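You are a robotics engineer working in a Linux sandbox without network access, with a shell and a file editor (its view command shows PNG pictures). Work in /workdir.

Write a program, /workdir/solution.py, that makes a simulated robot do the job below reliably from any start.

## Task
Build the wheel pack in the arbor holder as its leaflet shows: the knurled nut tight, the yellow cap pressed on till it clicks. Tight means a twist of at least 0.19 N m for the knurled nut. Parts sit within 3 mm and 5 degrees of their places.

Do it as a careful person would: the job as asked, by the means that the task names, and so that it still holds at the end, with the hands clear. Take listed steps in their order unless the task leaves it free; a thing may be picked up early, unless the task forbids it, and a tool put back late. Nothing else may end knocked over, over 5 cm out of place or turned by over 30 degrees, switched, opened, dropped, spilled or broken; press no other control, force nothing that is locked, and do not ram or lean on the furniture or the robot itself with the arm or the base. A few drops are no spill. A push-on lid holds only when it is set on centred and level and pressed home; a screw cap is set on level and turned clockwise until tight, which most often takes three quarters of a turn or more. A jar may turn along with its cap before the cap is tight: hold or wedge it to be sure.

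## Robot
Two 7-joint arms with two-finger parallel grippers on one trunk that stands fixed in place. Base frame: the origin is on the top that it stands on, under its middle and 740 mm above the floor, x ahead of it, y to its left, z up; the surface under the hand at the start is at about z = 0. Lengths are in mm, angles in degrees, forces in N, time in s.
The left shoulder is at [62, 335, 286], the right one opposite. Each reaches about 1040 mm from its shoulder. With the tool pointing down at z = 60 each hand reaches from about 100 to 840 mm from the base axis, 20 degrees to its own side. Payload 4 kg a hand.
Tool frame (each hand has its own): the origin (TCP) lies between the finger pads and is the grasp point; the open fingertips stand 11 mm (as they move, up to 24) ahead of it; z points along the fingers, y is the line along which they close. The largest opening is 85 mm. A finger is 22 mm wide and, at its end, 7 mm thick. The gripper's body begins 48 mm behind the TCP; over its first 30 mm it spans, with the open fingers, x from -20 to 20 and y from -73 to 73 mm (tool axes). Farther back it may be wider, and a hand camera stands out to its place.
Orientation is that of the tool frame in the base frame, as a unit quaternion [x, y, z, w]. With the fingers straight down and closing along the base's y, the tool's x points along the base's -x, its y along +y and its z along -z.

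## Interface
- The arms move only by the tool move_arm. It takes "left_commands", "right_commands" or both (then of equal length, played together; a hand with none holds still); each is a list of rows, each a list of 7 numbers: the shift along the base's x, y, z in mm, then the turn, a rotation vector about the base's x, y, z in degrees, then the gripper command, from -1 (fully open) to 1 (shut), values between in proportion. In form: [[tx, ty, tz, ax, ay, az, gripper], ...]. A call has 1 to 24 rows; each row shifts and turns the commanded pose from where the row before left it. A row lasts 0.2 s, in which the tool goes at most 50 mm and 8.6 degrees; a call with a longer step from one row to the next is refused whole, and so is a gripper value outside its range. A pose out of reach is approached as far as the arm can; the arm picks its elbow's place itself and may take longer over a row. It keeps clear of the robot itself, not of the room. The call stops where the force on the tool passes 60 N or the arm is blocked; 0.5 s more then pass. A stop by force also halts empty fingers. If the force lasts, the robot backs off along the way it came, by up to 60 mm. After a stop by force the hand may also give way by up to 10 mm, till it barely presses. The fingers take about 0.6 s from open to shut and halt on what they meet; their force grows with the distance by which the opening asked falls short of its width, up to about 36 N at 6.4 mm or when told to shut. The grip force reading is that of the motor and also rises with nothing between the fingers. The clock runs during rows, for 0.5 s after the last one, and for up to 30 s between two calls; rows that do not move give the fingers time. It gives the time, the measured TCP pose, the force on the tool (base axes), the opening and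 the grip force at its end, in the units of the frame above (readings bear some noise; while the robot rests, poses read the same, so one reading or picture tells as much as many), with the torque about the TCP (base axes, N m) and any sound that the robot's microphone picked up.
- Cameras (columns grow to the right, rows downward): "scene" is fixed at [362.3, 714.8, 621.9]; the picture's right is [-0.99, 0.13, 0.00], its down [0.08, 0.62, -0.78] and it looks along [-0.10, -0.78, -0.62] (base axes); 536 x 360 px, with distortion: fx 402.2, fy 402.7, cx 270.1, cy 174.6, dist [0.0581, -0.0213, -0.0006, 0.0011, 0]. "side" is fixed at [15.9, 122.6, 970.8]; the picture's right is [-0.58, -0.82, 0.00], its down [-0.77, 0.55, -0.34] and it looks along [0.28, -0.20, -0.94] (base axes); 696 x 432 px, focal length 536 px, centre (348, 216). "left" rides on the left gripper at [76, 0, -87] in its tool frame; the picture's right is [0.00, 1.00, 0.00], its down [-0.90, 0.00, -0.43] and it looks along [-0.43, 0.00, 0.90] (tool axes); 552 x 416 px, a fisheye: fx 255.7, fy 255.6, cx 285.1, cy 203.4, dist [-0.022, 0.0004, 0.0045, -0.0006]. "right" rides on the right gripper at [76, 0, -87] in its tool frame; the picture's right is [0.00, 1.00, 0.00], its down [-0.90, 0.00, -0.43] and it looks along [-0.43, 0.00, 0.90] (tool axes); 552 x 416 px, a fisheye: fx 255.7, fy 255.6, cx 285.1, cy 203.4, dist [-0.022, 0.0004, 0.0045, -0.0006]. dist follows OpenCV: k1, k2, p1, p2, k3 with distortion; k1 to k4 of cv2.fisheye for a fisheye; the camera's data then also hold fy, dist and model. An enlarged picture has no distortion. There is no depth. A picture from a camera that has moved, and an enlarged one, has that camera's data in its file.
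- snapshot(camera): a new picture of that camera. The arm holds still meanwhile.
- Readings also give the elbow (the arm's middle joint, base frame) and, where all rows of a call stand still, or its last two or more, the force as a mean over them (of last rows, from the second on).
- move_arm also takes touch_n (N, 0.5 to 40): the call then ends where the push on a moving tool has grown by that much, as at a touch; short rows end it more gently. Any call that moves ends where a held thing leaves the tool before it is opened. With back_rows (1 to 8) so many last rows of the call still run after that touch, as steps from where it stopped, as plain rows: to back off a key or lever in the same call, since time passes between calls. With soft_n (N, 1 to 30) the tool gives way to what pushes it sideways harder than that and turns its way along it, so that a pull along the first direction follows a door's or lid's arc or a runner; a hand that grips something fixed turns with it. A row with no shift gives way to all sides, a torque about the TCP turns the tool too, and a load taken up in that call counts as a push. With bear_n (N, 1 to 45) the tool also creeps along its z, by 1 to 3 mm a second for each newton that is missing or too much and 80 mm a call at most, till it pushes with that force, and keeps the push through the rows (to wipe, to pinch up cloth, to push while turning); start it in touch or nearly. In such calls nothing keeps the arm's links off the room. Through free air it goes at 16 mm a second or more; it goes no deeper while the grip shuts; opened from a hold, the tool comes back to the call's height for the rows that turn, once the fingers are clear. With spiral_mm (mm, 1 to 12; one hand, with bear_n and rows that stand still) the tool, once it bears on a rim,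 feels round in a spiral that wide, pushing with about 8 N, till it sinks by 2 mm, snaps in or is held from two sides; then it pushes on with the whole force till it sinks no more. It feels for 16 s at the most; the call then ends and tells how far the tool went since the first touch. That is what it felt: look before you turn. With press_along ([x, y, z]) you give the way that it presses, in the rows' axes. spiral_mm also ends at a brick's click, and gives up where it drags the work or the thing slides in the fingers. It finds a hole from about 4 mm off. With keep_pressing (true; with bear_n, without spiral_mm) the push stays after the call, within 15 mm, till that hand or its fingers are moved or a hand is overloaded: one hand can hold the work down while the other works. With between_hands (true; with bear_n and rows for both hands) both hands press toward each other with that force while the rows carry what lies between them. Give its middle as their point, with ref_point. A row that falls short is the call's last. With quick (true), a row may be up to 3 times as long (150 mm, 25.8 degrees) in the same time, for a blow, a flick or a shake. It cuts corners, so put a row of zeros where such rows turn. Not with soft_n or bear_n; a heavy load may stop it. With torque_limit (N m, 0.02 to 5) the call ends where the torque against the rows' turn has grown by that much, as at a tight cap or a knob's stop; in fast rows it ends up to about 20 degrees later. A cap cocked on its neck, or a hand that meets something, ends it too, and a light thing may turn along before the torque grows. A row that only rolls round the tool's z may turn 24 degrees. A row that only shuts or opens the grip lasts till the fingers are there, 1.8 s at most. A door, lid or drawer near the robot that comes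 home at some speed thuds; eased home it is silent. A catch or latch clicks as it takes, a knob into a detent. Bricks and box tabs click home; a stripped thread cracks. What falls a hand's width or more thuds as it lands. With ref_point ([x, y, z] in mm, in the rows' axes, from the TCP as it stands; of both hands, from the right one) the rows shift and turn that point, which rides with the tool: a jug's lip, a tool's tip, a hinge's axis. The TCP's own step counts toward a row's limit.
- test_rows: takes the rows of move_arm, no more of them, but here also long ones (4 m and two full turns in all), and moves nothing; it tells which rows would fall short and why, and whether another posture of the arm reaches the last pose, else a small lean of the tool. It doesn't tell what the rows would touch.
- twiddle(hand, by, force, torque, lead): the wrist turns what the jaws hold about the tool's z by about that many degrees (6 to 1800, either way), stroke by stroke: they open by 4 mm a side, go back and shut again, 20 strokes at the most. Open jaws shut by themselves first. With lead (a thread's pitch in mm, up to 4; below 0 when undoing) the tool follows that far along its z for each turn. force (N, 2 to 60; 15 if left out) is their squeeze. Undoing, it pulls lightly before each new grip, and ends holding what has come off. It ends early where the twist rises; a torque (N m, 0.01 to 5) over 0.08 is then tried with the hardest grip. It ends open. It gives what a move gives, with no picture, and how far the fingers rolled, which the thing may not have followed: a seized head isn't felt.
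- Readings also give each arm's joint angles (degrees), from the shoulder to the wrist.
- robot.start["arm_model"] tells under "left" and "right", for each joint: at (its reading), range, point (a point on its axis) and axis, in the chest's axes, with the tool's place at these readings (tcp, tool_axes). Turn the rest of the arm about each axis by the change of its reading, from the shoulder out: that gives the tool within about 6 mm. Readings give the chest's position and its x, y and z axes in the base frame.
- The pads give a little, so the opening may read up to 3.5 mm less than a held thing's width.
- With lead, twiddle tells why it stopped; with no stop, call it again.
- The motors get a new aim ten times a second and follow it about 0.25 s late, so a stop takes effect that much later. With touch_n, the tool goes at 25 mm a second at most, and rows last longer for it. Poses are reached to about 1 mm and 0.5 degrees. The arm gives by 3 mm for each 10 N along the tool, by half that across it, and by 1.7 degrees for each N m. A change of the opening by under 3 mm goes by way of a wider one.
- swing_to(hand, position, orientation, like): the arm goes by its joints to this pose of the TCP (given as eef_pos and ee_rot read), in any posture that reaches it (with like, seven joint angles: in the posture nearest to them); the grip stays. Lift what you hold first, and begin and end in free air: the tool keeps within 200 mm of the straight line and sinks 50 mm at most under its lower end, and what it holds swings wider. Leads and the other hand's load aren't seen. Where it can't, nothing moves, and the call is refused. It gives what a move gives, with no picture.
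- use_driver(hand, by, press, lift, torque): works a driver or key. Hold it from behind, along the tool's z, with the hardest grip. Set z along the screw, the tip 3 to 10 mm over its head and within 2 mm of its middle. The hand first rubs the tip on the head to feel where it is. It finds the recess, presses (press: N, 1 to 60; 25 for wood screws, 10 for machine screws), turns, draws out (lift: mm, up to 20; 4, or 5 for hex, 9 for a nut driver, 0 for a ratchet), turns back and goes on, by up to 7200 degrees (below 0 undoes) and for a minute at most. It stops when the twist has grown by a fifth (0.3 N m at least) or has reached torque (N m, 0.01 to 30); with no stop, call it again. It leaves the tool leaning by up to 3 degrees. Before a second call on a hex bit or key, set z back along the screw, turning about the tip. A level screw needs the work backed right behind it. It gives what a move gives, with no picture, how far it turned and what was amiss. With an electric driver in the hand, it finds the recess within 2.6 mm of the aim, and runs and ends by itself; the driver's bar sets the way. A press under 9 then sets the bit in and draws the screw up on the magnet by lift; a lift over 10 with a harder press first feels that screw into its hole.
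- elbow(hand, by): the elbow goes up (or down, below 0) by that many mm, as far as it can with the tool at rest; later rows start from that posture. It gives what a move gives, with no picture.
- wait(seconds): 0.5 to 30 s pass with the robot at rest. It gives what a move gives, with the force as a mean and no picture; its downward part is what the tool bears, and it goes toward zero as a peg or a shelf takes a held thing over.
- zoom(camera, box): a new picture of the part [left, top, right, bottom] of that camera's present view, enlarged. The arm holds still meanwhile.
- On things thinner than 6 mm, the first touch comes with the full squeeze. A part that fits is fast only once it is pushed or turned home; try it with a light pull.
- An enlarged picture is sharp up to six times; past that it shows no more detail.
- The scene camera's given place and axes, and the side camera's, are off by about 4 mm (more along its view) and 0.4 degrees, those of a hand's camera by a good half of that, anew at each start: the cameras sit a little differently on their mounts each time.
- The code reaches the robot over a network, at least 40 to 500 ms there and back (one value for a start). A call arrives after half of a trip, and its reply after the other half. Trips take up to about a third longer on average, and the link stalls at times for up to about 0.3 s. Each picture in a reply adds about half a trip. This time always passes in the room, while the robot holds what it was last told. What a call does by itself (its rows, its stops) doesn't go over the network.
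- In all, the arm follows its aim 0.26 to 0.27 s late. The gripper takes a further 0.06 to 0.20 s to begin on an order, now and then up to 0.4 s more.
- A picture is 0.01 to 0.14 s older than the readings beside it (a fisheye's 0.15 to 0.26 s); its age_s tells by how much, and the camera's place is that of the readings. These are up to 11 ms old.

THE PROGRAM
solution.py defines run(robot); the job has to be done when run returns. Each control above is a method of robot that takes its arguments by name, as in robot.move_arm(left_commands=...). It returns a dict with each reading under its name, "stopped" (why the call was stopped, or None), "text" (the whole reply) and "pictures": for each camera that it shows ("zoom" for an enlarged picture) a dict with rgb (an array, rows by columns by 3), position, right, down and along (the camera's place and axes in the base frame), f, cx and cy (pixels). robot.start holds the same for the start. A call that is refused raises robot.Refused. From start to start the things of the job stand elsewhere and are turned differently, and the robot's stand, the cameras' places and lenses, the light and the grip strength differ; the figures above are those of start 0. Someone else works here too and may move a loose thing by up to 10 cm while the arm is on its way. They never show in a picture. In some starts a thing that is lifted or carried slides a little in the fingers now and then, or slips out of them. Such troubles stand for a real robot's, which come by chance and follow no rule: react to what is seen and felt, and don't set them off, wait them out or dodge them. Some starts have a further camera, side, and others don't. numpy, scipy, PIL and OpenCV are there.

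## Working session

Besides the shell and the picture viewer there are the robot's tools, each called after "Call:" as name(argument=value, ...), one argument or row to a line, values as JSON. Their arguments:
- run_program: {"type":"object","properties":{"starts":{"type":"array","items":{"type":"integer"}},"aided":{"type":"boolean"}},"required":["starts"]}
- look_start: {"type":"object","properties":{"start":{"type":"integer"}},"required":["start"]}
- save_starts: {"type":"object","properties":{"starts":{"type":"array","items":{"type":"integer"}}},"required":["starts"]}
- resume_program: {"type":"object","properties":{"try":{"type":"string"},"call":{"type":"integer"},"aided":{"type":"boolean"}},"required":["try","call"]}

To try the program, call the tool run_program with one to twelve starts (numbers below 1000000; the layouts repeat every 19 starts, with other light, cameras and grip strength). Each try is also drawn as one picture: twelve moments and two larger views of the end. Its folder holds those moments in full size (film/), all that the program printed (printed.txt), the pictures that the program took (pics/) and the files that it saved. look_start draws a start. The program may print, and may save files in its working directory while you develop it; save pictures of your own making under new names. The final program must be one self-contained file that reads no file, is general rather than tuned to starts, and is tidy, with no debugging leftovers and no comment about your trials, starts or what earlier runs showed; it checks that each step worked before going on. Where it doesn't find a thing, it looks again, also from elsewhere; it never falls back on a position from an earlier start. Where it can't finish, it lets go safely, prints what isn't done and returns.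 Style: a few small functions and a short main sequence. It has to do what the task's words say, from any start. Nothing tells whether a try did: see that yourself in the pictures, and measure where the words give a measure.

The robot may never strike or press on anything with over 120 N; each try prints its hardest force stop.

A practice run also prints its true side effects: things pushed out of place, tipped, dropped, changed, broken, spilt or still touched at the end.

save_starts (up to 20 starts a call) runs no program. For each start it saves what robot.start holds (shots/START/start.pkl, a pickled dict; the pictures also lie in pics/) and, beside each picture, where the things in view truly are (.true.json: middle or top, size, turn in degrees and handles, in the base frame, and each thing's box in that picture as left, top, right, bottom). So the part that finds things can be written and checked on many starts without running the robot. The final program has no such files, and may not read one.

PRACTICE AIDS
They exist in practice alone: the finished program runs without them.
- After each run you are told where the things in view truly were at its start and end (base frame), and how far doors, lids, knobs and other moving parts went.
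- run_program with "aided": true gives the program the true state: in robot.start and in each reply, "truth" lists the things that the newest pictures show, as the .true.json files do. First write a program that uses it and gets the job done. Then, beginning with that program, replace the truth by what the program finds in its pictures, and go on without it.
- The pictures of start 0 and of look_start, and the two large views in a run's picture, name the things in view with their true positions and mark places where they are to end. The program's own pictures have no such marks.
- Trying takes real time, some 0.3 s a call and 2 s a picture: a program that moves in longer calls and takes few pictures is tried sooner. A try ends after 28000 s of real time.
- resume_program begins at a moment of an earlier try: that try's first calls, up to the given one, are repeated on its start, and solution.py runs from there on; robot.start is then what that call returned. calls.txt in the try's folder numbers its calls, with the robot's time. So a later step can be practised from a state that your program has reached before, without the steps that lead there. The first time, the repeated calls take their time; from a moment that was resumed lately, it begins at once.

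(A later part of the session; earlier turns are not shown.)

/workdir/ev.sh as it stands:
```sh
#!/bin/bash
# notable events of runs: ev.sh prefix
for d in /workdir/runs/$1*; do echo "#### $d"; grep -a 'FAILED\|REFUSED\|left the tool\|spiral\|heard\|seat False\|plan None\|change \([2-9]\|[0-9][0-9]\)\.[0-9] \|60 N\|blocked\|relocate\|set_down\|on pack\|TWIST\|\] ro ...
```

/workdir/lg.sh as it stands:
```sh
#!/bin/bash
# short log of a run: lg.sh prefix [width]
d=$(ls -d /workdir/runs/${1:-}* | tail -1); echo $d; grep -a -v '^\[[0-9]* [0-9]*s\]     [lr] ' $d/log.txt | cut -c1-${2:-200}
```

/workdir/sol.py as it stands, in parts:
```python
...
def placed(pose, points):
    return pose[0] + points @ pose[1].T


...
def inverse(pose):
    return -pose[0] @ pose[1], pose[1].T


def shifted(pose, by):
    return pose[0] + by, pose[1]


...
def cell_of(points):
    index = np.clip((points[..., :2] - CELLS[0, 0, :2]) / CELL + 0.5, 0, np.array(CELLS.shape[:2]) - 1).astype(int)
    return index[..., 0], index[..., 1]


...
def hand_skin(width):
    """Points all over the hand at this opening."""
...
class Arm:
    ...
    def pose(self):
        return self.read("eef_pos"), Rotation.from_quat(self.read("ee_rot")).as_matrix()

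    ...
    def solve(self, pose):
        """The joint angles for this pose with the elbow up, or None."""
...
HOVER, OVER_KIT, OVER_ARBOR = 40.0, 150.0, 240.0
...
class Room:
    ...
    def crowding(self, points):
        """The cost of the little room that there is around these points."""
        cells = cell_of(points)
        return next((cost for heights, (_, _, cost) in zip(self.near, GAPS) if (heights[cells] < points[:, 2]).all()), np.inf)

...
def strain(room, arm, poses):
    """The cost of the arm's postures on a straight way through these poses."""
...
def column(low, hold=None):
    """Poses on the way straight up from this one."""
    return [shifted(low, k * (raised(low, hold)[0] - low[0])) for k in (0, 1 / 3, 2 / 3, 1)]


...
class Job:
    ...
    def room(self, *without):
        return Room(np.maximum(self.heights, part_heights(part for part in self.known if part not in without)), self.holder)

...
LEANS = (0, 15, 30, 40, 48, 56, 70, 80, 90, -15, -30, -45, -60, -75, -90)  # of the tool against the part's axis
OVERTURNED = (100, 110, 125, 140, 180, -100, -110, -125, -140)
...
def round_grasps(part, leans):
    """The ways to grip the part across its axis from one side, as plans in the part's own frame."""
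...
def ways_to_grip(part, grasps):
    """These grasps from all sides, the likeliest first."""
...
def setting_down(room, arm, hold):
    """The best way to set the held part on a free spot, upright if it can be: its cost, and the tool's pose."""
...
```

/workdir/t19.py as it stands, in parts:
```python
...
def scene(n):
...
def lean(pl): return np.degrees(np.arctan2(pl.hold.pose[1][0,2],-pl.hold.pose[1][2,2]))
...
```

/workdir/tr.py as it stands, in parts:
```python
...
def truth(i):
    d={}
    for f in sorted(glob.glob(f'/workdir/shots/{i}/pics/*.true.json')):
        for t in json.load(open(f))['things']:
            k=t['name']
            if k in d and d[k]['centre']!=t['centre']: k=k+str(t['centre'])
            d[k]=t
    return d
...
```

View /tmp/a.png

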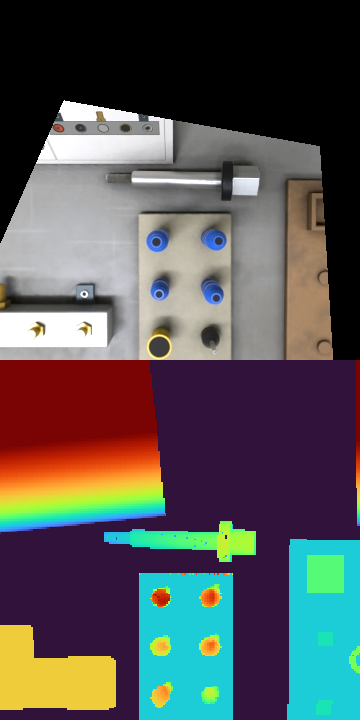

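```bash
cd /workdir && cat tr.py; cat > t35.py <<'E'
from t19 import *
from collections import Counter
job=scene(26); p=job.parts[0]; room=job.room(p)
for k,t in truth(7).items(): print(k,t.get('centre'),t.get('size'))
ws=ways_to_grip(p,list(round_grasps(p,LEANS+OVERTURNED)))
print(len(ws)); n=0
for w in ws:
    if w.cost>22: break
    c=room.crowding(placed(w.pose,np.vstack([hand_skin(w.opening),hand_skin(w.hold.width)])))
    if c<np.inf:
        c2=max(room.crowding(placed(shifted(w.pose, -back * w.pose[1][:, 2]), hand_skin(w.opening))) for back in (15, HOVER))
        s=[(strain(room,a,column(w.pose,w.hold)),strain(room,a,column(w.hover))) for a in job.arms]
        n+=1
        if n<40: print(f'{w.cost:.1f} lean {lean(w):.0f} at',inverse(w.hold.pose)[0],'z',w.pose[1][:,2]*100,c,c2,np.array(s).ravel(), job.arms[0].solve(w.pose))
print(n)
E
python3 t35.py
```

```text
import json,glob
def truth(i):
    d={}
    for f in sorted(glob.glob(f'/workdir/shots/{i}/pics/*.true.json')):
        for t in json.load(open(f))['things']:
            k=t['name']
            if k in d and d[k]['centre']!=t['centre']: k=k+str(t['centre'])
            d[k]=t
    return d
if __name__=='__main__':
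    for i in range(19):
        print('---',i)
        for k,t in sorted(truth(i).items()):
            if 'carton' in k: continue
            print('  %-24s'%k[:24],[int(x) for x in t['centre']],[int(x) for x in t['size']],int(t['yaw']),t['tilt'],[int(x) for x in t['foot_top_z']],{a:b for a,b in t.items() if a not in('name','centre','size','yaw','tilt','foot_top_z','box')} or '')
wheel arbor [510.0, 401.0, 17.0] [48.0, 48.0, 184.0]
blue spacer [281.0, 91.0, 8.0] [32.0, 32.0, 15.0]
wide grinding wheel [189.0, -194.0, 30.0] [60.0, 60.0, 12.0]
black spacer [228.0, 285.0, 12.0] [32.0, 32.0, 24.0]
narrow grinding wheel [286.0, -151.0, 28.0] [50.0, 50.0, 8.0]
red spacer [364.0, 177.0, 21.0] [32.0, 32.0, 18.0]
cup grinding wheel [344.0, -236.0, 38.0] [75.0, 75.0, 28.0]
brass bush [479.0, 74.0, 14.0] [32.0, 32.0, 28.0]
knurled nut [338.0, 70.0, 8.0] [34.0, 34.0, 16.0]
thread cap [216.0, -38.0, 9.0] [19.0, 19.0, 18.0]
wheel carton [674.0, 168.0, 440.0] [85.0, 85.0, 40.0]
wheel carton[678.0, 35.0, 440.0] [678.0, 35.0, 440.0] [85.0, 85.0, 40.0]
wheel carton[682.0, 300.0, 440.0] [682.0, 300.0, 440.0] [85.0, 85.0, 40.0]
spacer board [386.0, 189.0, 13.0] [160.0, 250.0, 26.0]
wheel board [276.0, -184.0, 15.0] [160.0, 250.0, 29.0]
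long hose [440.0, 365.0, 51.0] [22.0, 21.0, 78.0]
18504
2.6 lean 90 at [-6.3 17.3 34. ] z [-34.2 -10.  -93.4] 7 3 [inf inf inf inf] [  8.4  53.1   0.   79.8  -3.   67.9 -76.6]
3.6 lean 100 at [-6.2 17.1 40.8] z [-33.    7.4 -94.1] 7 7 [inf inf inf inf] [  3.7  52.1   0.   81.8   6.   65.2 -84.7]
3.6 lean -90 at [  6.3 -17.3  34. ] z [-34.2 -10.  -93.4] 7 3 [inf inf inf inf] [  8.4  53.1   0.   79.8  -3.   67.9 103.4]
3.8 lean 110 at [-10.1  17.4  26.7] z [-45.7  25.9 -85.1] 3 0 [inf inf inf inf] [ -3.4  59.    0.   71.2  13.6  79.1 -90.2]
3.8 lean -90 at [  9.2 -16.   26. ] z [-49.9  -8.6 -86.2] 3 1 [inf inf inf inf] [  6.6  60.5   0.   66.8  -1.6  83.1 101.2]
3.9 lean -100 at [  9.1 -15.7  22.8] z [-48.5   8.8 -87. ] 1 0 [inf inf inf inf] [ 1.3 59.3  0.  69.2  5.8 80.6 95.5]
4.2 lean -100 at [  9.1 -15.7  30.8] z [-48.5   8.8 -87. ] 3 0 [inf inf inf inf] [ 2.  59.5  0.  69.1  6.1 80.5 96.1]
4.4 lean -90 at [ 10.7 -18.6  26. ] z [-49.9  -8.6 -86.2] 1 1 [inf inf inf inf] [  6.6  60.5   0.   66.4  -1.6  83.6 101.2]
4.5 lean -100 at [ 10.6 -18.3  22.3] z [-48.5   8.8 -87. ] 1 0 [inf inf inf inf] [ 1.3 59.2  0.  68.8  5.7 81.1 95.5]
4.6 lean -100 at [  6.2 -17.1  40.8] z [-33.    7.4 -94.1] 7 7 [inf inf inf inf] [ 3.7 52.1  0.  81.8  6.  65.2 95.3]
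4.6 lean 90 at [-6.3 17.3 34. ] z [-34.2 -10.  -93.4] 7 3 [inf inf inf inf] [  8.4  53.1   0.   79.8  -3.   67.9 -76.6]
4.8 lean 110 at [-10.1  17.4  36.7] z [-45.7  25.9 -85.1] 3 0 [inf inf inf inf] [ -2.4  59.1   0.   71.2  14.1  78.8 -89.5]
4.8 lean -110 at [ 10.1 -17.4  26.7] z [-45.7  25.9 -85.1] 3 0 [inf inf inf inf] [-3.4 59.   0.  71.2 13.6 79.1 89.8]
4.8 lean -100 at [ 10.6 -18.3  30.3] z [-48.5   8.8 -87. ] 1 0 [inf inf inf inf] [ 2.  59.4  0.  68.7  6.1 81.  96.1]
5.2 lean -100 at [ 13.6 -16.2  22.3] z [-62.6  10.5 -77.3] 1 0 [inf inf inf inf] [ 0.7 68.   0.  54.4  6.5 96.5 97.4]
5.3 lean -100 at [  7.6 -13.2  23.3] z [-48.5   8.8 -87. ] 7 0 [inf inf inf inf] [ 1.3 59.4  0.  69.7  5.8 80.1 95.4]
5.6 lean 100 at [-6.2 17.1 40.8] z [-33.    7.4 -94.1] 7 7 [inf inf inf inf] [  3.7  52.1   0.   81.8   6.   65.2 -84.7]
5.6 lean -90 at [  6.3 -17.3  34. ] z [-34.2 -10.  -93.4] 7 3 [inf inf inf inf] [  8.4  53.1   0.   79.8  -3.   67.9 103.4]
5.8 lean 110 at [-11.5  19.9  25.6] z [-45.7  25.9 -85.1] 1 0 [inf inf inf inf] [ -3.4  58.9   0.   70.8  13.6  79.6 -90.1]
5.8 lean -110 at [ 10.1 -17.4  36.7] z [-45.7  25.9 -85.1] 3 0 [inf inf inf inf] [-2.4 59.1  0.  71.2 14.1 78.8 90.5]
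5.8 lean -100 at [ 10.6 -18.3  40.3] z [-48.5   8.8 -87. ] 1 0 [inf inf inf inf] [ 2.9 59.6  0.  68.4  6.6 80.9 96.8]
5.8 lean 110 at [-10.1  17.4  26.7] z [-45.7  25.9 -85.1] 3 0 [inf inf inf inf] [ -3.4  59.    0.   71.2  13.6  79.1 -90.2]
5.8 lean -90 at [  9.2 -16.   26. ] z [-49.9  -8.6 -86.2] 1 1 [inf inf inf inf] [  6.6  60.5   0.   66.8  -1.6  83.1 101.2]
5.9 lean -100 at [  9.1 -15.7  22.8] z [-48.5   8.8 -87. ] 1 0 [inf inf inf inf] [ 1.3 59.3  0.  69.2  5.8 80.6 95.5]
6.2 lean -100 at [  9.1 -15.7  30.8] z [-48.5   8.8 -87. ] 1 0 [inf inf inf inf] [ 2.  59.5  0.  69.1  6.1 80.5 96.1]
6.3 lean 100 at [-6.2 17.1 48.8] z [-33.    7.4 -94.1] 7 7 [inf inf inf inf] [  4.5  52.3   0.   81.6   6.3  65.1 -84. ]
6.4 lean -90 at [ 10.7 -18.6  26. ] z [-49.9  -8.6 -86.2] 1 1 [inf inf inf inf] [  6.6  60.5   0.   66.4  -1.6  83.6 101.2]
6.5 lean -100 at [ 10.6 -18.3  22.3] z [-48.5   8.8 -87. ] 1 0 [inf inf inf inf] [ 1.3 59.2  0.  68.8  5.7 81.1 95.5]
6.6 lean -100 at [  6.2 -17.1  40.8] z [-33.    7.4 -94.1] 7 7 [inf inf inf inf] [ 3.7 52.1  0.  81.8  6.  65.2 95.3]
6.6 lean -100 at [ 11.7 -13.9  22.8] z [-62.6  10.5 -77.3] 7 0 [inf inf inf inf] [ 0.7 67.9  0.  55.   6.5 96.  97.3]
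6.6 lean 110 at [-11.5  19.9  35.6] z [-45.7  25.9 -85.1] 1 0 [inf inf inf inf] [ -2.5  59.    0.   70.8  14.1  79.3 -89.5]
6.8 lean -110 at [ 11.5 -19.9  25.6] z [-45.7  25.9 -85.1] 1 0 [inf inf inf inf] [-3.4 58.9  0.  70.8 13.6 79.6 89.9]
6.8 lean 110 at [-10.1  17.4  36.7] z [-45.7  25.9 -85.1] 3 0 [inf inf inf inf] [ -2.4  59.1   0.   71.2  14.1  78.8 -89.5]
6.8 lean -110 at [ 10.1 -17.4  26.7] z [-45.7  25.9 -85.1] 3 0 [inf inf inf inf] [-3.4 59.   0.  71.2 13.6 79.1 89.8]
6.8 lean -100 at [ 10.6 -18.3  30.3] z [-48.5   8.8 -87. ] 1 0 [inf inf inf inf] [ 2.  59.4  0.  68.7  6.1 81.  96.1]
6.9 lean 100 at [-7.2 19.8 48.3] z [-33.    7.4 -94.1] 7 7 [inf inf inf inf] [  4.5  52.1   0.   81.3   6.3  65.6 -84. ]
7.2 lean -100 at [  9.1 -15.7  40.8] z [-48.5   8.8 -87. ] 7 0 [inf inf inf inf] [ 3.  59.7  0.  68.9  6.6 80.4 96.8]
7.2 lean -100 at [ 13.6 -16.2  22.3] z [-62.6  10.5 -77.3] 1 0 [inf inf inf inf] [ 0.7 68.   0.  54.4  6.5 96.5 97.4]
7.3 lean -100 at [  6.2 -17.1  48.8] z [-33.    7.4 -94.1] 7 7 [inf inf inf inf] [ 4.5 52.3  0.  81.6  6.3 65.1 96. ]
125
```

```bash
cd /workdir && cat > t35.py <<'E'
from t19 import *
job=scene(26); p=job.parts[0]; room=job.room(p)
ws=ways_to_grip(p,list(round_grasps(p,LEANS+OVERTURNED)))
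print(len(ws)); n=0
print(room.free_spots)
for w in ws:
    if w.cost>36: break
    c=room.crowding(placed(w.pose,np.vstack([hand_skin(w.opening),hand_skin(w.hold.width)])))
    if c<np.inf:
        c2=max(room.crowding(placed(shifted(w.pose, -back * w.pose[1][:, 2]), hand_skin(w.opening))) for back in (15, HOVER))
        s=np.array([(strain(room,a,column(w.pose,w.hold)),strain(room,a,column(w.hover))) for a in job.arms])
        if np.isfinite(s).any():
          n+=1
          if n<30: print(f'{w.cost:.1f} lean {lean(w):.0f} w{w.hold.width} at',inverse(w.hold.pose)[0],'z',w.pose[1][:,2]*100,c,c2,np.array(s).ravel(), setting_down(room,job.arms[0],w.hold)[0])
print(n)
H=room.heights; 
for x in range(470,410,-6): print(x,[int(H[cell_of(np.array([x,y]))]) for y in range(330,450,6)])
E
python3 t35.py
```

```text
18504
[[ 472. -342.    0.]
 [ 256. -376.    0.]
 [ 190.   50.    0.]
 [ 464.  -98.    0.]
 [ 256.   18.    0.]]
27.8 lean -75 w19.8 at [23.2 -4.1 98.3] z [ 15.8 -37.7 -91.3] 7 1 [0.8 0.4 inf inf] 0.9629063657147177
29.8 lean -75 w19.8 at [23.2 -4.1 98.3] z [ 15.8 -37.7 -91.3] 7 1 [0.8 0.4 inf inf] 0.9629063657147177
29.9 lean 70 w19.8 at [-22.6   4.  108.4] z [ 15.1 -45.6 -87.7] 7 1 [0.4 0.3 inf inf] 0.31968607140779653
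31.0 lean -75 w19.8 at [ 23.2  -4.1 106.3] z [ 15.8 -37.7 -91.3] 3 1 [0.8 0.4 inf inf] 0.9602465160425264
31.9 lean 70 w19.8 at [-22.6   4.  108.4] z [ 15.1 -45.6 -87.7] 7 0 [0.4 0.3 inf inf] 0.31968607140779653
33.0 lean -75 w19.8 at [ 23.2  -4.1 106.3] z [ 15.8 -37.7 -91.3] 3 0 [0.8 0.4 inf inf] 0.9602465160425264
6
470 [0, 0, 0, 0, 0, 0, 0, 0, 0, 0, 0, 0, 0, 0, 0, 0, 0, 0, 0, 0]
464 [0, 0, 12, 12, 12, 12, 12, 12, 12, 12, 12, 12, 12, 12, 12, 12, 12, 12, 12, 12]
458 [0, 0, 12, 12, 12, 12, 12, 12, 12, 12, 12, 12, 12, 12, 12, 12, 12, 12, 12, 12]
452 [0, 0, 12, 12, 12, 34, 12, 12, 12, 12, 12, 12, 12, 12, 12, 22, 12, 12, 12, 12]
446 [0, 0, 12, 12, 46, 90, 94, 78, 12, 12, 12, 12, 12, 12, 12, 98, 106, 102, 12, 12]
440 [0, 0, 12, 12, 66, 106, 106, 90, 66, 12, 12, 12, 12, 12, 42, 122, 118, 110, 12, 12]
434 [0, 0, 12, 12, 12, 94, 102, 90, 12, 12, 12, 12, 12, 12, 12, 130, 126, 106, 12, 12]
428 [0, 0, 12, 12, 12, 22, 82, 42, 12, 12, 12, 12, 12, 12, 12, 42, 98, 12, 12, 12]
422 [0, 0, 12, 12, 12, 12, 12, 12, 12, 12, 12, 12, 12, 12, 12, 12, 12, 12, 12, 12]
416 [0, 0, 12, 12, 12, 12, 12, 12, 12, 12, 12, 12, 12, 12, 12, 12, 12, 12, 12, 12]
```

Call:
run_program(
  starts=[42,44,45,46],
  aided=true,
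)

```text
start 42: the program ran to its end; ended at 1865 s after 746 calls; force stops 0; side effects: none; picture: runs/020_start42/film.png
truly, at the start (base frame, mm): wheel arbor middle [531.0, 249.0, 92.0], turned 78.0 degrees; blue spacer middle [427.0, -56.0, 8.0], turned -167.0 degrees; wide grinding wheel middle [303.0, -213.0, 30.0], turned -90.0 degrees; black spacer middle [496.0, -26.0, 12.0], turned -61.0 degrees; narrow grinding wheel middle [384.0, -144.0, 28.0], turned -90.0 degrees; red spacer middle [371.0, 299.0, 9.0], turned -145.0 degrees; cup grinding wheel middle [464.0, -209.0, 38.0], turned -90.0 degrees; brass bush middle [199.0, 240.0, 14.0], turned 79.0 degrees; knurled nut middle [224.0, 80.0, 8.0], turned 178.0 degrees; thread cap middle [212.0, -224.0, 9.0], turned 112.0 degrees; wheel carton middle [678.0, 35.0, 440.0], turned -94.0 degrees; wheel board middle [384.0, -179.0, 15.0], turned -90.0 degrees; wheel pack leaflet middle [629.0, -10.0, 133.0], turned -90.0 degrees; spacer board middle [343.0, 195.0, 13.0], turned -86.0 degrees; long hose middle [440.0, 365.0, 51.0], turned -90.0 degrees; medium hose middle [380.0, 365.0, 42.0], turned -90.0 degrees
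truly, at the end (base frame, mm): wheel arbor middle [365.0, -10.0, 114.0], turned -2.0 degrees; blue spacer middle [365.0, -10.0, 72.0], turned -152.0 degrees; wide grinding wheel middle [365.0, -10.0, 85.0], turned -74.0 degrees; black spacer middle [365.0, -10.0, 103.0], turned -103.0 degrees; narrow grinding wheel middle [365.0, -10.0, 119.0], turned -61.0 degrees; red spacer middle [365.0, -10.0, 132.0], turned 174.0 degrees; cup grinding wheel middle [365.0, -10.0, 155.0], turned 33.0 degrees; brass bush middle [365.0, -10.0, 161.0], turned 48.0 degrees; knurled nut middle [365.0, -10.0, 184.0], turned 172.0 degrees; thread cap middle [365.0, -10.0, 204.0], turned -94.0 degrees
The arbor slipped out.
The cup wheel slipped out.
The right arm was stopped on its way.
The yellow cap does not show clearly in the fingers.
The wheel pack is built.
calls 746 sim 1865s real 1943s mem 529

start 44: the program ran to its end; ended at 1505 s after 627 calls; force stops 0; side effects: none; picture: runs/020_start44/film.png
truly, at the start (base frame, mm): wheel arbor middle [352.0, 288.0, 23.0], turned 0.0 degrees; blue spacer middle [238.0, 79.0, 14.0], turned 134.0 degrees; wide grinding wheel middle [290.0, -335.0, 30.0], turned -90.0 degrees; black spacer middle [473.0, -115.0, 12.0], turned -9.0 degrees; narrow grinding wheel middle [370.0, -265.0, 28.0], turned -90.0 degrees; red spacer middle [353.0, -181.0, 9.0], turned -126.0 degrees; cup grinding wheel middle [450.0, -330.0, 38.0], turned -90.0 degrees; brass bush middle [199.0, -3.0, 14.0], turned 140.0 degrees; knurled nut middle [241.0, -119.0, 8.0], turned -63.0 degrees; thread cap middle [296.0, -401.0, 9.0], turned 124.0 degrees; wheel carton middle [674.0, 68.0, 440.0], turned -86.0 degrees; wheel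 carton middle [678.0, -65.0, 440.0], turned -94.0 degrees; wheel carton middle [682.0, 200.0, 440.0], turned -90.0 degrees; wheel board middle [370.0, -300.0, 15.0], turned -90.0 degrees; wheel pack leaflet middle [629.0, -110.0, 133.0], turned -90.0 degrees; spacer board middle [376.0, 86.0, 13.0], turned -91.0 degrees
truly, at the end (base frame, mm): wheel arbor middle [365.0, -110.0, 114.0], turned -2.0 degrees; blue spacer middle [365.0, -110.0, 72.0], turned 88.0 degrees; wide grinding wheel middle [365.0, -110.0, 85.0], turned -92.0 degrees; black spacer middle [365.0, -110.0, 103.0], turned -27.0 degrees; narrow grinding wheel middle [365.0, -110.0, 119.0], turned -82.0 degrees; red spacer middle [365.0, -110.0, 132.0], turned -77.0 degrees; cup grinding wheel middle [365.0, -110.0, 155.0], turned -22.0 degrees; brass bush middle [365.0, -110.0, 161.0], turned 102.0 degrees; knurled nut middle [365.0, -110.0, 184.0], turned -45.0 degrees; thread cap middle [365.0, -110.0, 204.0], turned 124.0 degrees
The arbor needs another grip.
The black spacer has moved.
The black spacer is not where it was seen.
The wheel pack is built.
calls 627 sim 1505s real 1632s mem 540

start 45: the program ran to its end; ended at 1475 s after 592 calls; force stops 0; side effects: none; picture: runs/020_start45/film.png
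truly, at the start (base frame, mm): wheel arbor middle [510.0, 401.0, 17.0], turned -178.0 degrees; blue spacer middle [281.0, 91.0, 8.0], turned 14.0 degrees; wide grinding wheel middle [189.0, -194.0, 30.0], turned -107.0 degrees; black spacer middle [228.0, 285.0, 12.0], turned 166.0 degrees; narrow grinding wheel middle [286.0, -151.0, 28.0], turned -107.0 degrees; red spacer middle [364.0, 177.0, 21.0], turned 102.0 degrees; cup grinding wheel middle [344.0, -236.0, 38.0], turned -107.0 degrees; brass bush middle [479.0, 74.0, 14.0], turned -7.0 degrees; knurled nut middle [338.0, 70.0, 8.0], turned 177.0 degrees; thread cap middle [216.0, -38.0, 9.0], turned 95.0 degrees; spacer board middle [386.0, 189.0, 13.0], turned -91.0 degrees; long hose middle [440.0, 365.0, 51.0], turned -90.0 degrees; wheel carton middle [674.0, 168.0, 440.0], turned -86.0 degrees; medium hose middle [380.0, 365.0, 42.0], turned -90.0 degrees; wheel pack leaflet middle [630.0, -26.0, 133.0], turned -90.0 degrees; wheel carton middle [678.0, 35.0, 440.0], turned -94.0 degrees
truly, at the end (base frame, mm): wheel arbor middle [365.0, -10.0, 114.0], turned 178.0 degrees; blue spacer middle [365.0, -10.0, 72.0], turned 11.0 degrees; wide grinding wheel middle [365.0, -10.0, 85.0], turned -85.0 degrees; black spacer middle [365.0, -10.0, 103.0], turned 165.0 degrees; narrow grinding wheel middle [365.0, -10.0, 119.0], turned -105.0 degrees; red spacer middle [365.0, -10.0, 132.0], turned 124.0 degrees; cup grinding wheel middle [365.0, -10.0, 155.0], turned -146.0 degrees; brass bush middle [365.0, -10.0, 161.0], turned -14.0 degrees; knurled nut middle [365.0, -10.0, 184.0], turned 146.0 degrees; thread cap middle [365.0, -10.0, 204.0], turned 84.0 degrees
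The arbor needs another grip.
The wheel pack is built.
calls 592 sim 1475s real 1606s mem 539

start 46: the program ran to its end; ended at 100 s after 48 calls; force stops 0; side effects: none; picture: runs/020_start46/film.png
truly, at the start (base frame, mm): wheel arbor middle [384.0, 142.0, 104.0], turned -126.0 degrees; blue spacer middle [216.0, 303.0, 8.0], turned -83.0 degrees; wide grinding wheel middle [245.0, -157.0, 30.0], turned -98.0 degrees; black spacer middle [492.0, 400.0, 12.0], turned 138.0 degrees; narrow grinding wheel middle [334.0, -98.0, 28.0], turned -98.0 degrees; red spacer middle [316.0, 144.0, 16.0], turned -178.0 degrees; cup grinding wheel middle [404.0, -173.0, 38.0], turned -98.0 degrees; brass bush middle [474.0, 22.0, 14.0], turned 52.0 degrees; knurled nut middle [485.0, 131.0, 8.0], turned -109.0 degrees; thread cap middle [243.0, 128.0, 9.0], turned -14.0 degrees; wheel carton middle [678.0, 135.0, 440.0], turned -94.0 degrees; wheel carton middle [674.0, 267.0, 440.0], turned -86.0 degrees; wheel board middle [329.0, -133.0, 15.0], turned -98.0 degrees; wheel pack leaflet middle [629.0, 90.0, 133.0], turned -90.0 degrees; spacer board middle [370.0, 280.0, 13.0], turned -90.0 degrees; wheel carton middle [682.0, 400.0, 440.0], turned -90.0 degrees
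truly, at the end (base frame, mm): wheel arbor middle [384.0, 142.0, 104.0], turned -126.0 degrees; blue spacer middle [216.0, 303.0, 8.0], turned -83.0 degrees; wide grinding wheel middle [245.0, -157.0, 30.0], turned -98.0 degrees; black spacer middle [492.0, 400.0, 12.0], turned 138.0 degrees; narrow grinding wheel middle [334.0, -98.0, 28.0], turned -98.0 degrees; red spacer middle [316.0, 144.0, 16.0], turned -178.0 degrees; cup grinding wheel middle [404.0, -173.0, 38.0], turned -98.0 degrees; brass bush middle [474.0, 22.0, 14.0], turned 52.0 degrees; knurled nut middle [485.0, 131.0, 8.0], turned -109.0 degrees; thread cap middle [243.0, 128.0, 9.0], turned -14.0 degrees
The holder was not found.
The holder was not found.
Not done: arbor, blue spacer, wide wheel, black spacer, narrow wheel, red spacer, cup wheel, brass bush, knurled nut, yellow cap
calls 48 sim 100s real 93s mem 254
```

```bash
cd /workdir; ./ev.sh 020; ./lg.sh 020_start46; ls runs/020_start46/pics | head -30
```

```text
#### /workdir/runs/020_start42
[110 256s]     l move_ 9x[  0.    0.  130.4   0.    0.    0. ]  [531.0, 250.1, 294.4] F [1.1, 0.8, 0.6] M [-0.01, 0.02, 0.01] w 0.0  STOP stopped in row 9 (left hand): th
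[112 258s] measure_hold FAILED the arbor slipped out
[112 258s] relocate arbor [531.  250.  294.2]
[206 470s] hold [-0.3  0.  16.3] axis [  -0.7    0.  -100. ] score 0.71 change 4.2 [364.3 -10.4 228.1] tilt 0.2 yaw 15.1 TRUE [365.0, -10.0, 229.0] 0 30.0
[215 486s]     l move_ 1x[0. 0. 0. 0. 0. 0.] {'bear_n': 8, 'press_along': [0, 0, -1], 'spiral_mm': 4} [364.4, -10.6, 157.5] F [0.5, 0.4, 0.3] M [0.0, -0.06, -0.01] w 30.7
[415 964s]     r move_ 14x[  0.    0.  197.3   0.    0.    0. ]  [463.7, -208.5, 219.9] F [-0.7, -0.7, 2.0] M [-0.03, 0.06, 0.01] w 0.0  STOP stopped in row 12 (right han
[417 966s] measure_hold FAILED the cup wheel slipped out
[418 967s] relocate cup wheel [ 463.  -208.6  218.5]
[512 1185s]     r swing   [361.9, 3.5, 280.9] F [0.2, -0.9, 0.9] M [0.0, 0.0, -0.05] w 0.0 [  48   20    1   86    0   73 -136] STOP stopped (right hand): the held thing 
[512 1185s] bring_over FAILED the right arm was stopped on its way
[512 1185s] relocate brass bush [361.9   3.5 280.9]
[520 1203s] seat False 0.11 0.00 [ 0.   0.  -2.2] [364.3 -10.2 158.8] tilt 0.0 yaw 0.1 TRUE [290.0, 158.0, 26.0] 0 43.0
[527 1218s] on pack False None 14s
[677 1711s] hold [-0.5  0.  21.5] axis [ 47.3   0.  -88.1] score 0.28 change 10.4 [364.2 -12.6 225.7] tilt 28.0 yaw 89.9 TRUE [364.0, -8.0, 273.0] 3 46.0
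[682 1718s] measure_hold FAILED the yellow cap does not show clearly in the fingers
[682 1718s] bring_over FAILED the yellow cap does not show clearly in the fingers
[683 1720s] set_down yellow cap
[720 1808s]     l move_ 4x[ 0.   0.  -8.4  0.   0.   0. ]  [370.2, 8.7, 210.0] F [0.8, 0.7, -2.3] M [0.14, -0.03, -0.01] w 18.3  STOP stopped in row 4 (left hand): the fo
#### /workdir/runs/020_start44
[86 147s] plan None 7.1s
[96 205s] plan None 4.5s
[111 249s] set_down arbor
[182 424s] hold [-5.5  0.  18.5] axis [ 62.   -0.  -78.5] score 0.82 change 3.4 [240.3  79.4 255.2] tilt 25.7 yaw 0.9 TRUE [240.0, 79.0, 256.0] 26 43.0
[265 602s] grip FAILED the black spacer has moved
[274 627s] inspect FAILED the black spacer is not where it was seen 0.01 0.00
[274 627s] relocate black spacer [ 473.2 -114.3   12.2]
[412 906s] hold [-6.  0. 26.] axis [ 53.5  -0.  -84.5] score 0.78 change 2.1 [ 366.9 -110.8  223.3] tilt 2.5 yaw 59.8 TRUE [367.0, -111.0, 224.0] 3 15.0
[599 1435s]     l move_ 4x[ 0.   0.  -5.9  0.   0.   0. ]  [365.1, -101.3, 224.5] F [-0.3, -0.9, -0.3] M [0.04, -0.01, 0.02] w 18.8  STOP stopped in row 4 (left hand): th
#### /workdir/runs/020_start45
[110 245s] hold [-5.6 -0.   9.9] axis [21.2  0.  97.7] score 0.56 change 10.6 [507.1 392.2 139.3] tilt 124.6 yaw 21.2 TRUE [507.0, 392.0, 141.0] 125 17.0
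[111 248s] set_down arbor
[567 1423s]     r move_ 4x[ 0.   0.  -6.5  0.   0.   0. ]  [368.6, -9.9, 224.5] F [0.7, -0.7, -1.4] M [-0.09, 0.0, 0.03] w 18.9  STOP stopped in row 4 (right hand): the f
#### /workdir/runs/020_start46
[23 52s] locate_holder FAILED the holder was not found
[45 90s] locate_holder FAILED the holder was not found
/workdir/runs/020_start46
[10 32s] holder [365.2  92.1   0. ] 0.32
[16 39s] holder [365.4  92.8   0. ] 0.38
[23 52s] holder [364.1  95.   -0. ] 0.33
[23 52s] locate_holder FAILED the holder was not found
[32 70s] holder [364.3  95.3   0. ] 0.29
[38 78s] holder [363.3  94.1  -0. ] 0.38
[45 90s] holder [364.2  95.4  -0. ] 0.33
[45 90s] locate_holder FAILED the holder was not found
[48 100s] {'swing_to': [24, 56.40000000000001], 'wait': [12, 14.100000000000001], 'zoom': [12, 18.400000000000002]} 4.52702199
000_left.json
000_left.png
000_right.json
000_right.png
000_scene.json
000_scene.png
000_side.json
000_side.png
010_zoom.json
010_zoom.png
014_zoom.json
014_zoom.png
017_zoom.json
017_zoom.png
021_zoom.json
021_zoom.png
025_zoom.json
025_zoom.png
030_zoom.json
030_zoom.png
038_zoom.json
038_zoom.png
042_zoom.json
042_zoom.png
045_zoom.json
045_zoom.png
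049_zoom.json
049_zoom.png
053_zoom.json
053_zoom.png
```

```bash
cd /workdir && cat mont.py rp.py; python3 mont.py 2>/dev/null; python3 - <<'E'
import cv2,glob,numpy as np
fs=sorted(glob.glob('/workdir/runs/020_start46/pics/*_zoom.png'))[:6]
ims=[cv2.resize(cv2.imread(f),(500,500)) for f in fs]
cv2.imwrite('/tmp/a.png',np.vstack([np.hstack(ims[:3]),np.hstack(ims[3:])]))
E
```

```text
import sys,glob
from PIL import Image, ImageDraw
def mont(files,out,cols=4,sz=450):
    rows=(len(files)+cols-1)//cols
    W=Image.new('RGB',(cols*sz,rows*sz))
    for j,f in enumerate(files):
        im=Image.open(f).convert('RGB'); s=sz/max(im.size); im=im.resize((int(im.size[0]*s),int(im.size[1]*s)),Image.LANCZOS)
        ImageDraw.Draw(im).text((4,4),f.split('/')[-1][:-4],fill=(255,255,0)); W.paste(im,((j%cols)*sz,(j//cols)*sz))
    W.save(out)
if __name__=='__main__':
    mont(sys.argv[4:],sys.argv[1],int(sys.argv[2]),int(sys.argv[3]))
# offline access to a run's zoom pictures: Run(dir).view(call), .tool(call), .lines(regex)
import types,re,glob,json,pickle,os,numpy as np,cv2
from PIL import Image
from sol import *
import sol
from dat import draw
np.set_printoptions(suppress=True,precision=1,linewidth=220)
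def arr(s): return np.array([float(x) for x in re.findall(r'-?\d+\.?\d*',s)])
class Run:
    def __init__(s,d):
        s.d=d=glob.glob(f'/workdir/runs/{d}*')[0]; s.name=os.path.basename(d)
        calls=[int(l.split()[0]) for l in open(d+'/calls.txt') if l.split()[-1]=='zoom']
        fs=sorted(glob.glob(d+'/pics/*zoom.png'),key=lambda f:int(os.path.basename(f).split('_')[0]))
        s.log=[(int(m[1]),m[2]) for m in (re.match(r'\[(\d+) \d+s\] (.*)',l) for l in open(d+'/log.txt',errors='ignore')) if m]
        for k,t in s.log:
            if 'REFUSED' in t: calls=[c+(c>=k) for c in calls]
        s.file=dict(zip(calls[-len(fs):],fs)) if len(fs)<=len(calls) else None
        s.lens=pickle.load(open(d+'/lens.pkl','rb')); s.white={k:white_of(v) for k,v in s.lens.items()}
        sts=sorted(glob.glob(d+'/state_*.pkl'),key=lambda f:int(f.split('_')[-1][:-4])); s.states={int(f.split('_')[-1][:-4]):f for f in sts}
        st=pickle.load(open(sts[0],'rb')); s.arm={a['side']:a for a in st['arms']}; s.holder=st['holder']; s.cam={}
        moves={k:t for k,t in s.log if t.startswith('    ') and t[4] in 'lr'}; ks=np.array(sorted(moves)); D={'left':[],'right':[]}
        for c in sorted(s.file)[:200]:
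            t=moves[ks[ks<c].max()]; eef=arr(re.search(r'\[([-\d.]+, [-\d.]+, [-\d.]+)\] F',t)[1]); h='left' if t[4]=='l' else 'right'
            cam=camera_of(json.load(open(s.file[c][:-3]+'json'))); D[h].append(cam[0]-eef-cam[1]@s.arm[h]['camera'][1].T@CAMERA)
        for h,a in s.arm.items(): s.cam[h]=types.SimpleNamespace(white=s.white[h],mount=a['mount'],offset=np.mean(D[h],0),camera=(CAMERA,a['camera'][1]))
    def side(s,n):
        l=[t for k,t in s.log if k<=n and t.startswith('    ') and t[4] in 'lr'][-1]; return 'left' if l[4]=='l' else 'right'
    def pic(s,n):
        f=s.file[n]; p=json.load(open(f[:-3]+'json')); p['rgb']=np.array(Image.open(f).convert('RGB')); return p
    def view(s,n):
        h=s.side(n); v=View(s.pic(n),s.cam[h]); v.n=n; return v
    def before(s,n,k): return [s.view(c) for c in sorted(c for c in s.file if c<=n)[-k:]]
    def tool(s,n): return compose(s.view(n).given,inverse(s.cam[s.side(n)].camera))
    def lines(s,rx): return [(k,t) for k,t in s.log if re.match(rx,t)]
    def state(s,n): return pickle.load(open(s.states[max(k for k in s.states if k<=n)],'rb'))
    def survey(s,n):
        # the overview pictures that precede call n
        cs=sorted(c for c in s.file if c<=n); out=[]
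        for c in cs[::-1]:
            if json.load(open(s.file[c][:-3]+'json'))['f']>600 or (out and any(c<=k<out[-1] and not t.startswith('    ') for k,t in s.log)): break
            out.append(c)
        return [s.view(c) for c in out[::-1]]
def true_of(t):
    m=re.search(r'TRUE \[(.*?)\] (\d+) ([\d.]+)',t); return (arr(m[1]),float(m[2]),float(m[3])) if m else None
def tiles(ims,cols,out='/tmp/a.png'):
    ims=list(ims); ims+=[0*ims[0]]*(-len(ims)%cols); Image.fromarray(np.vstack([np.hstack(ims[i:i+cols]) for i in range(0,len(ims),cols)])).save(out)
```

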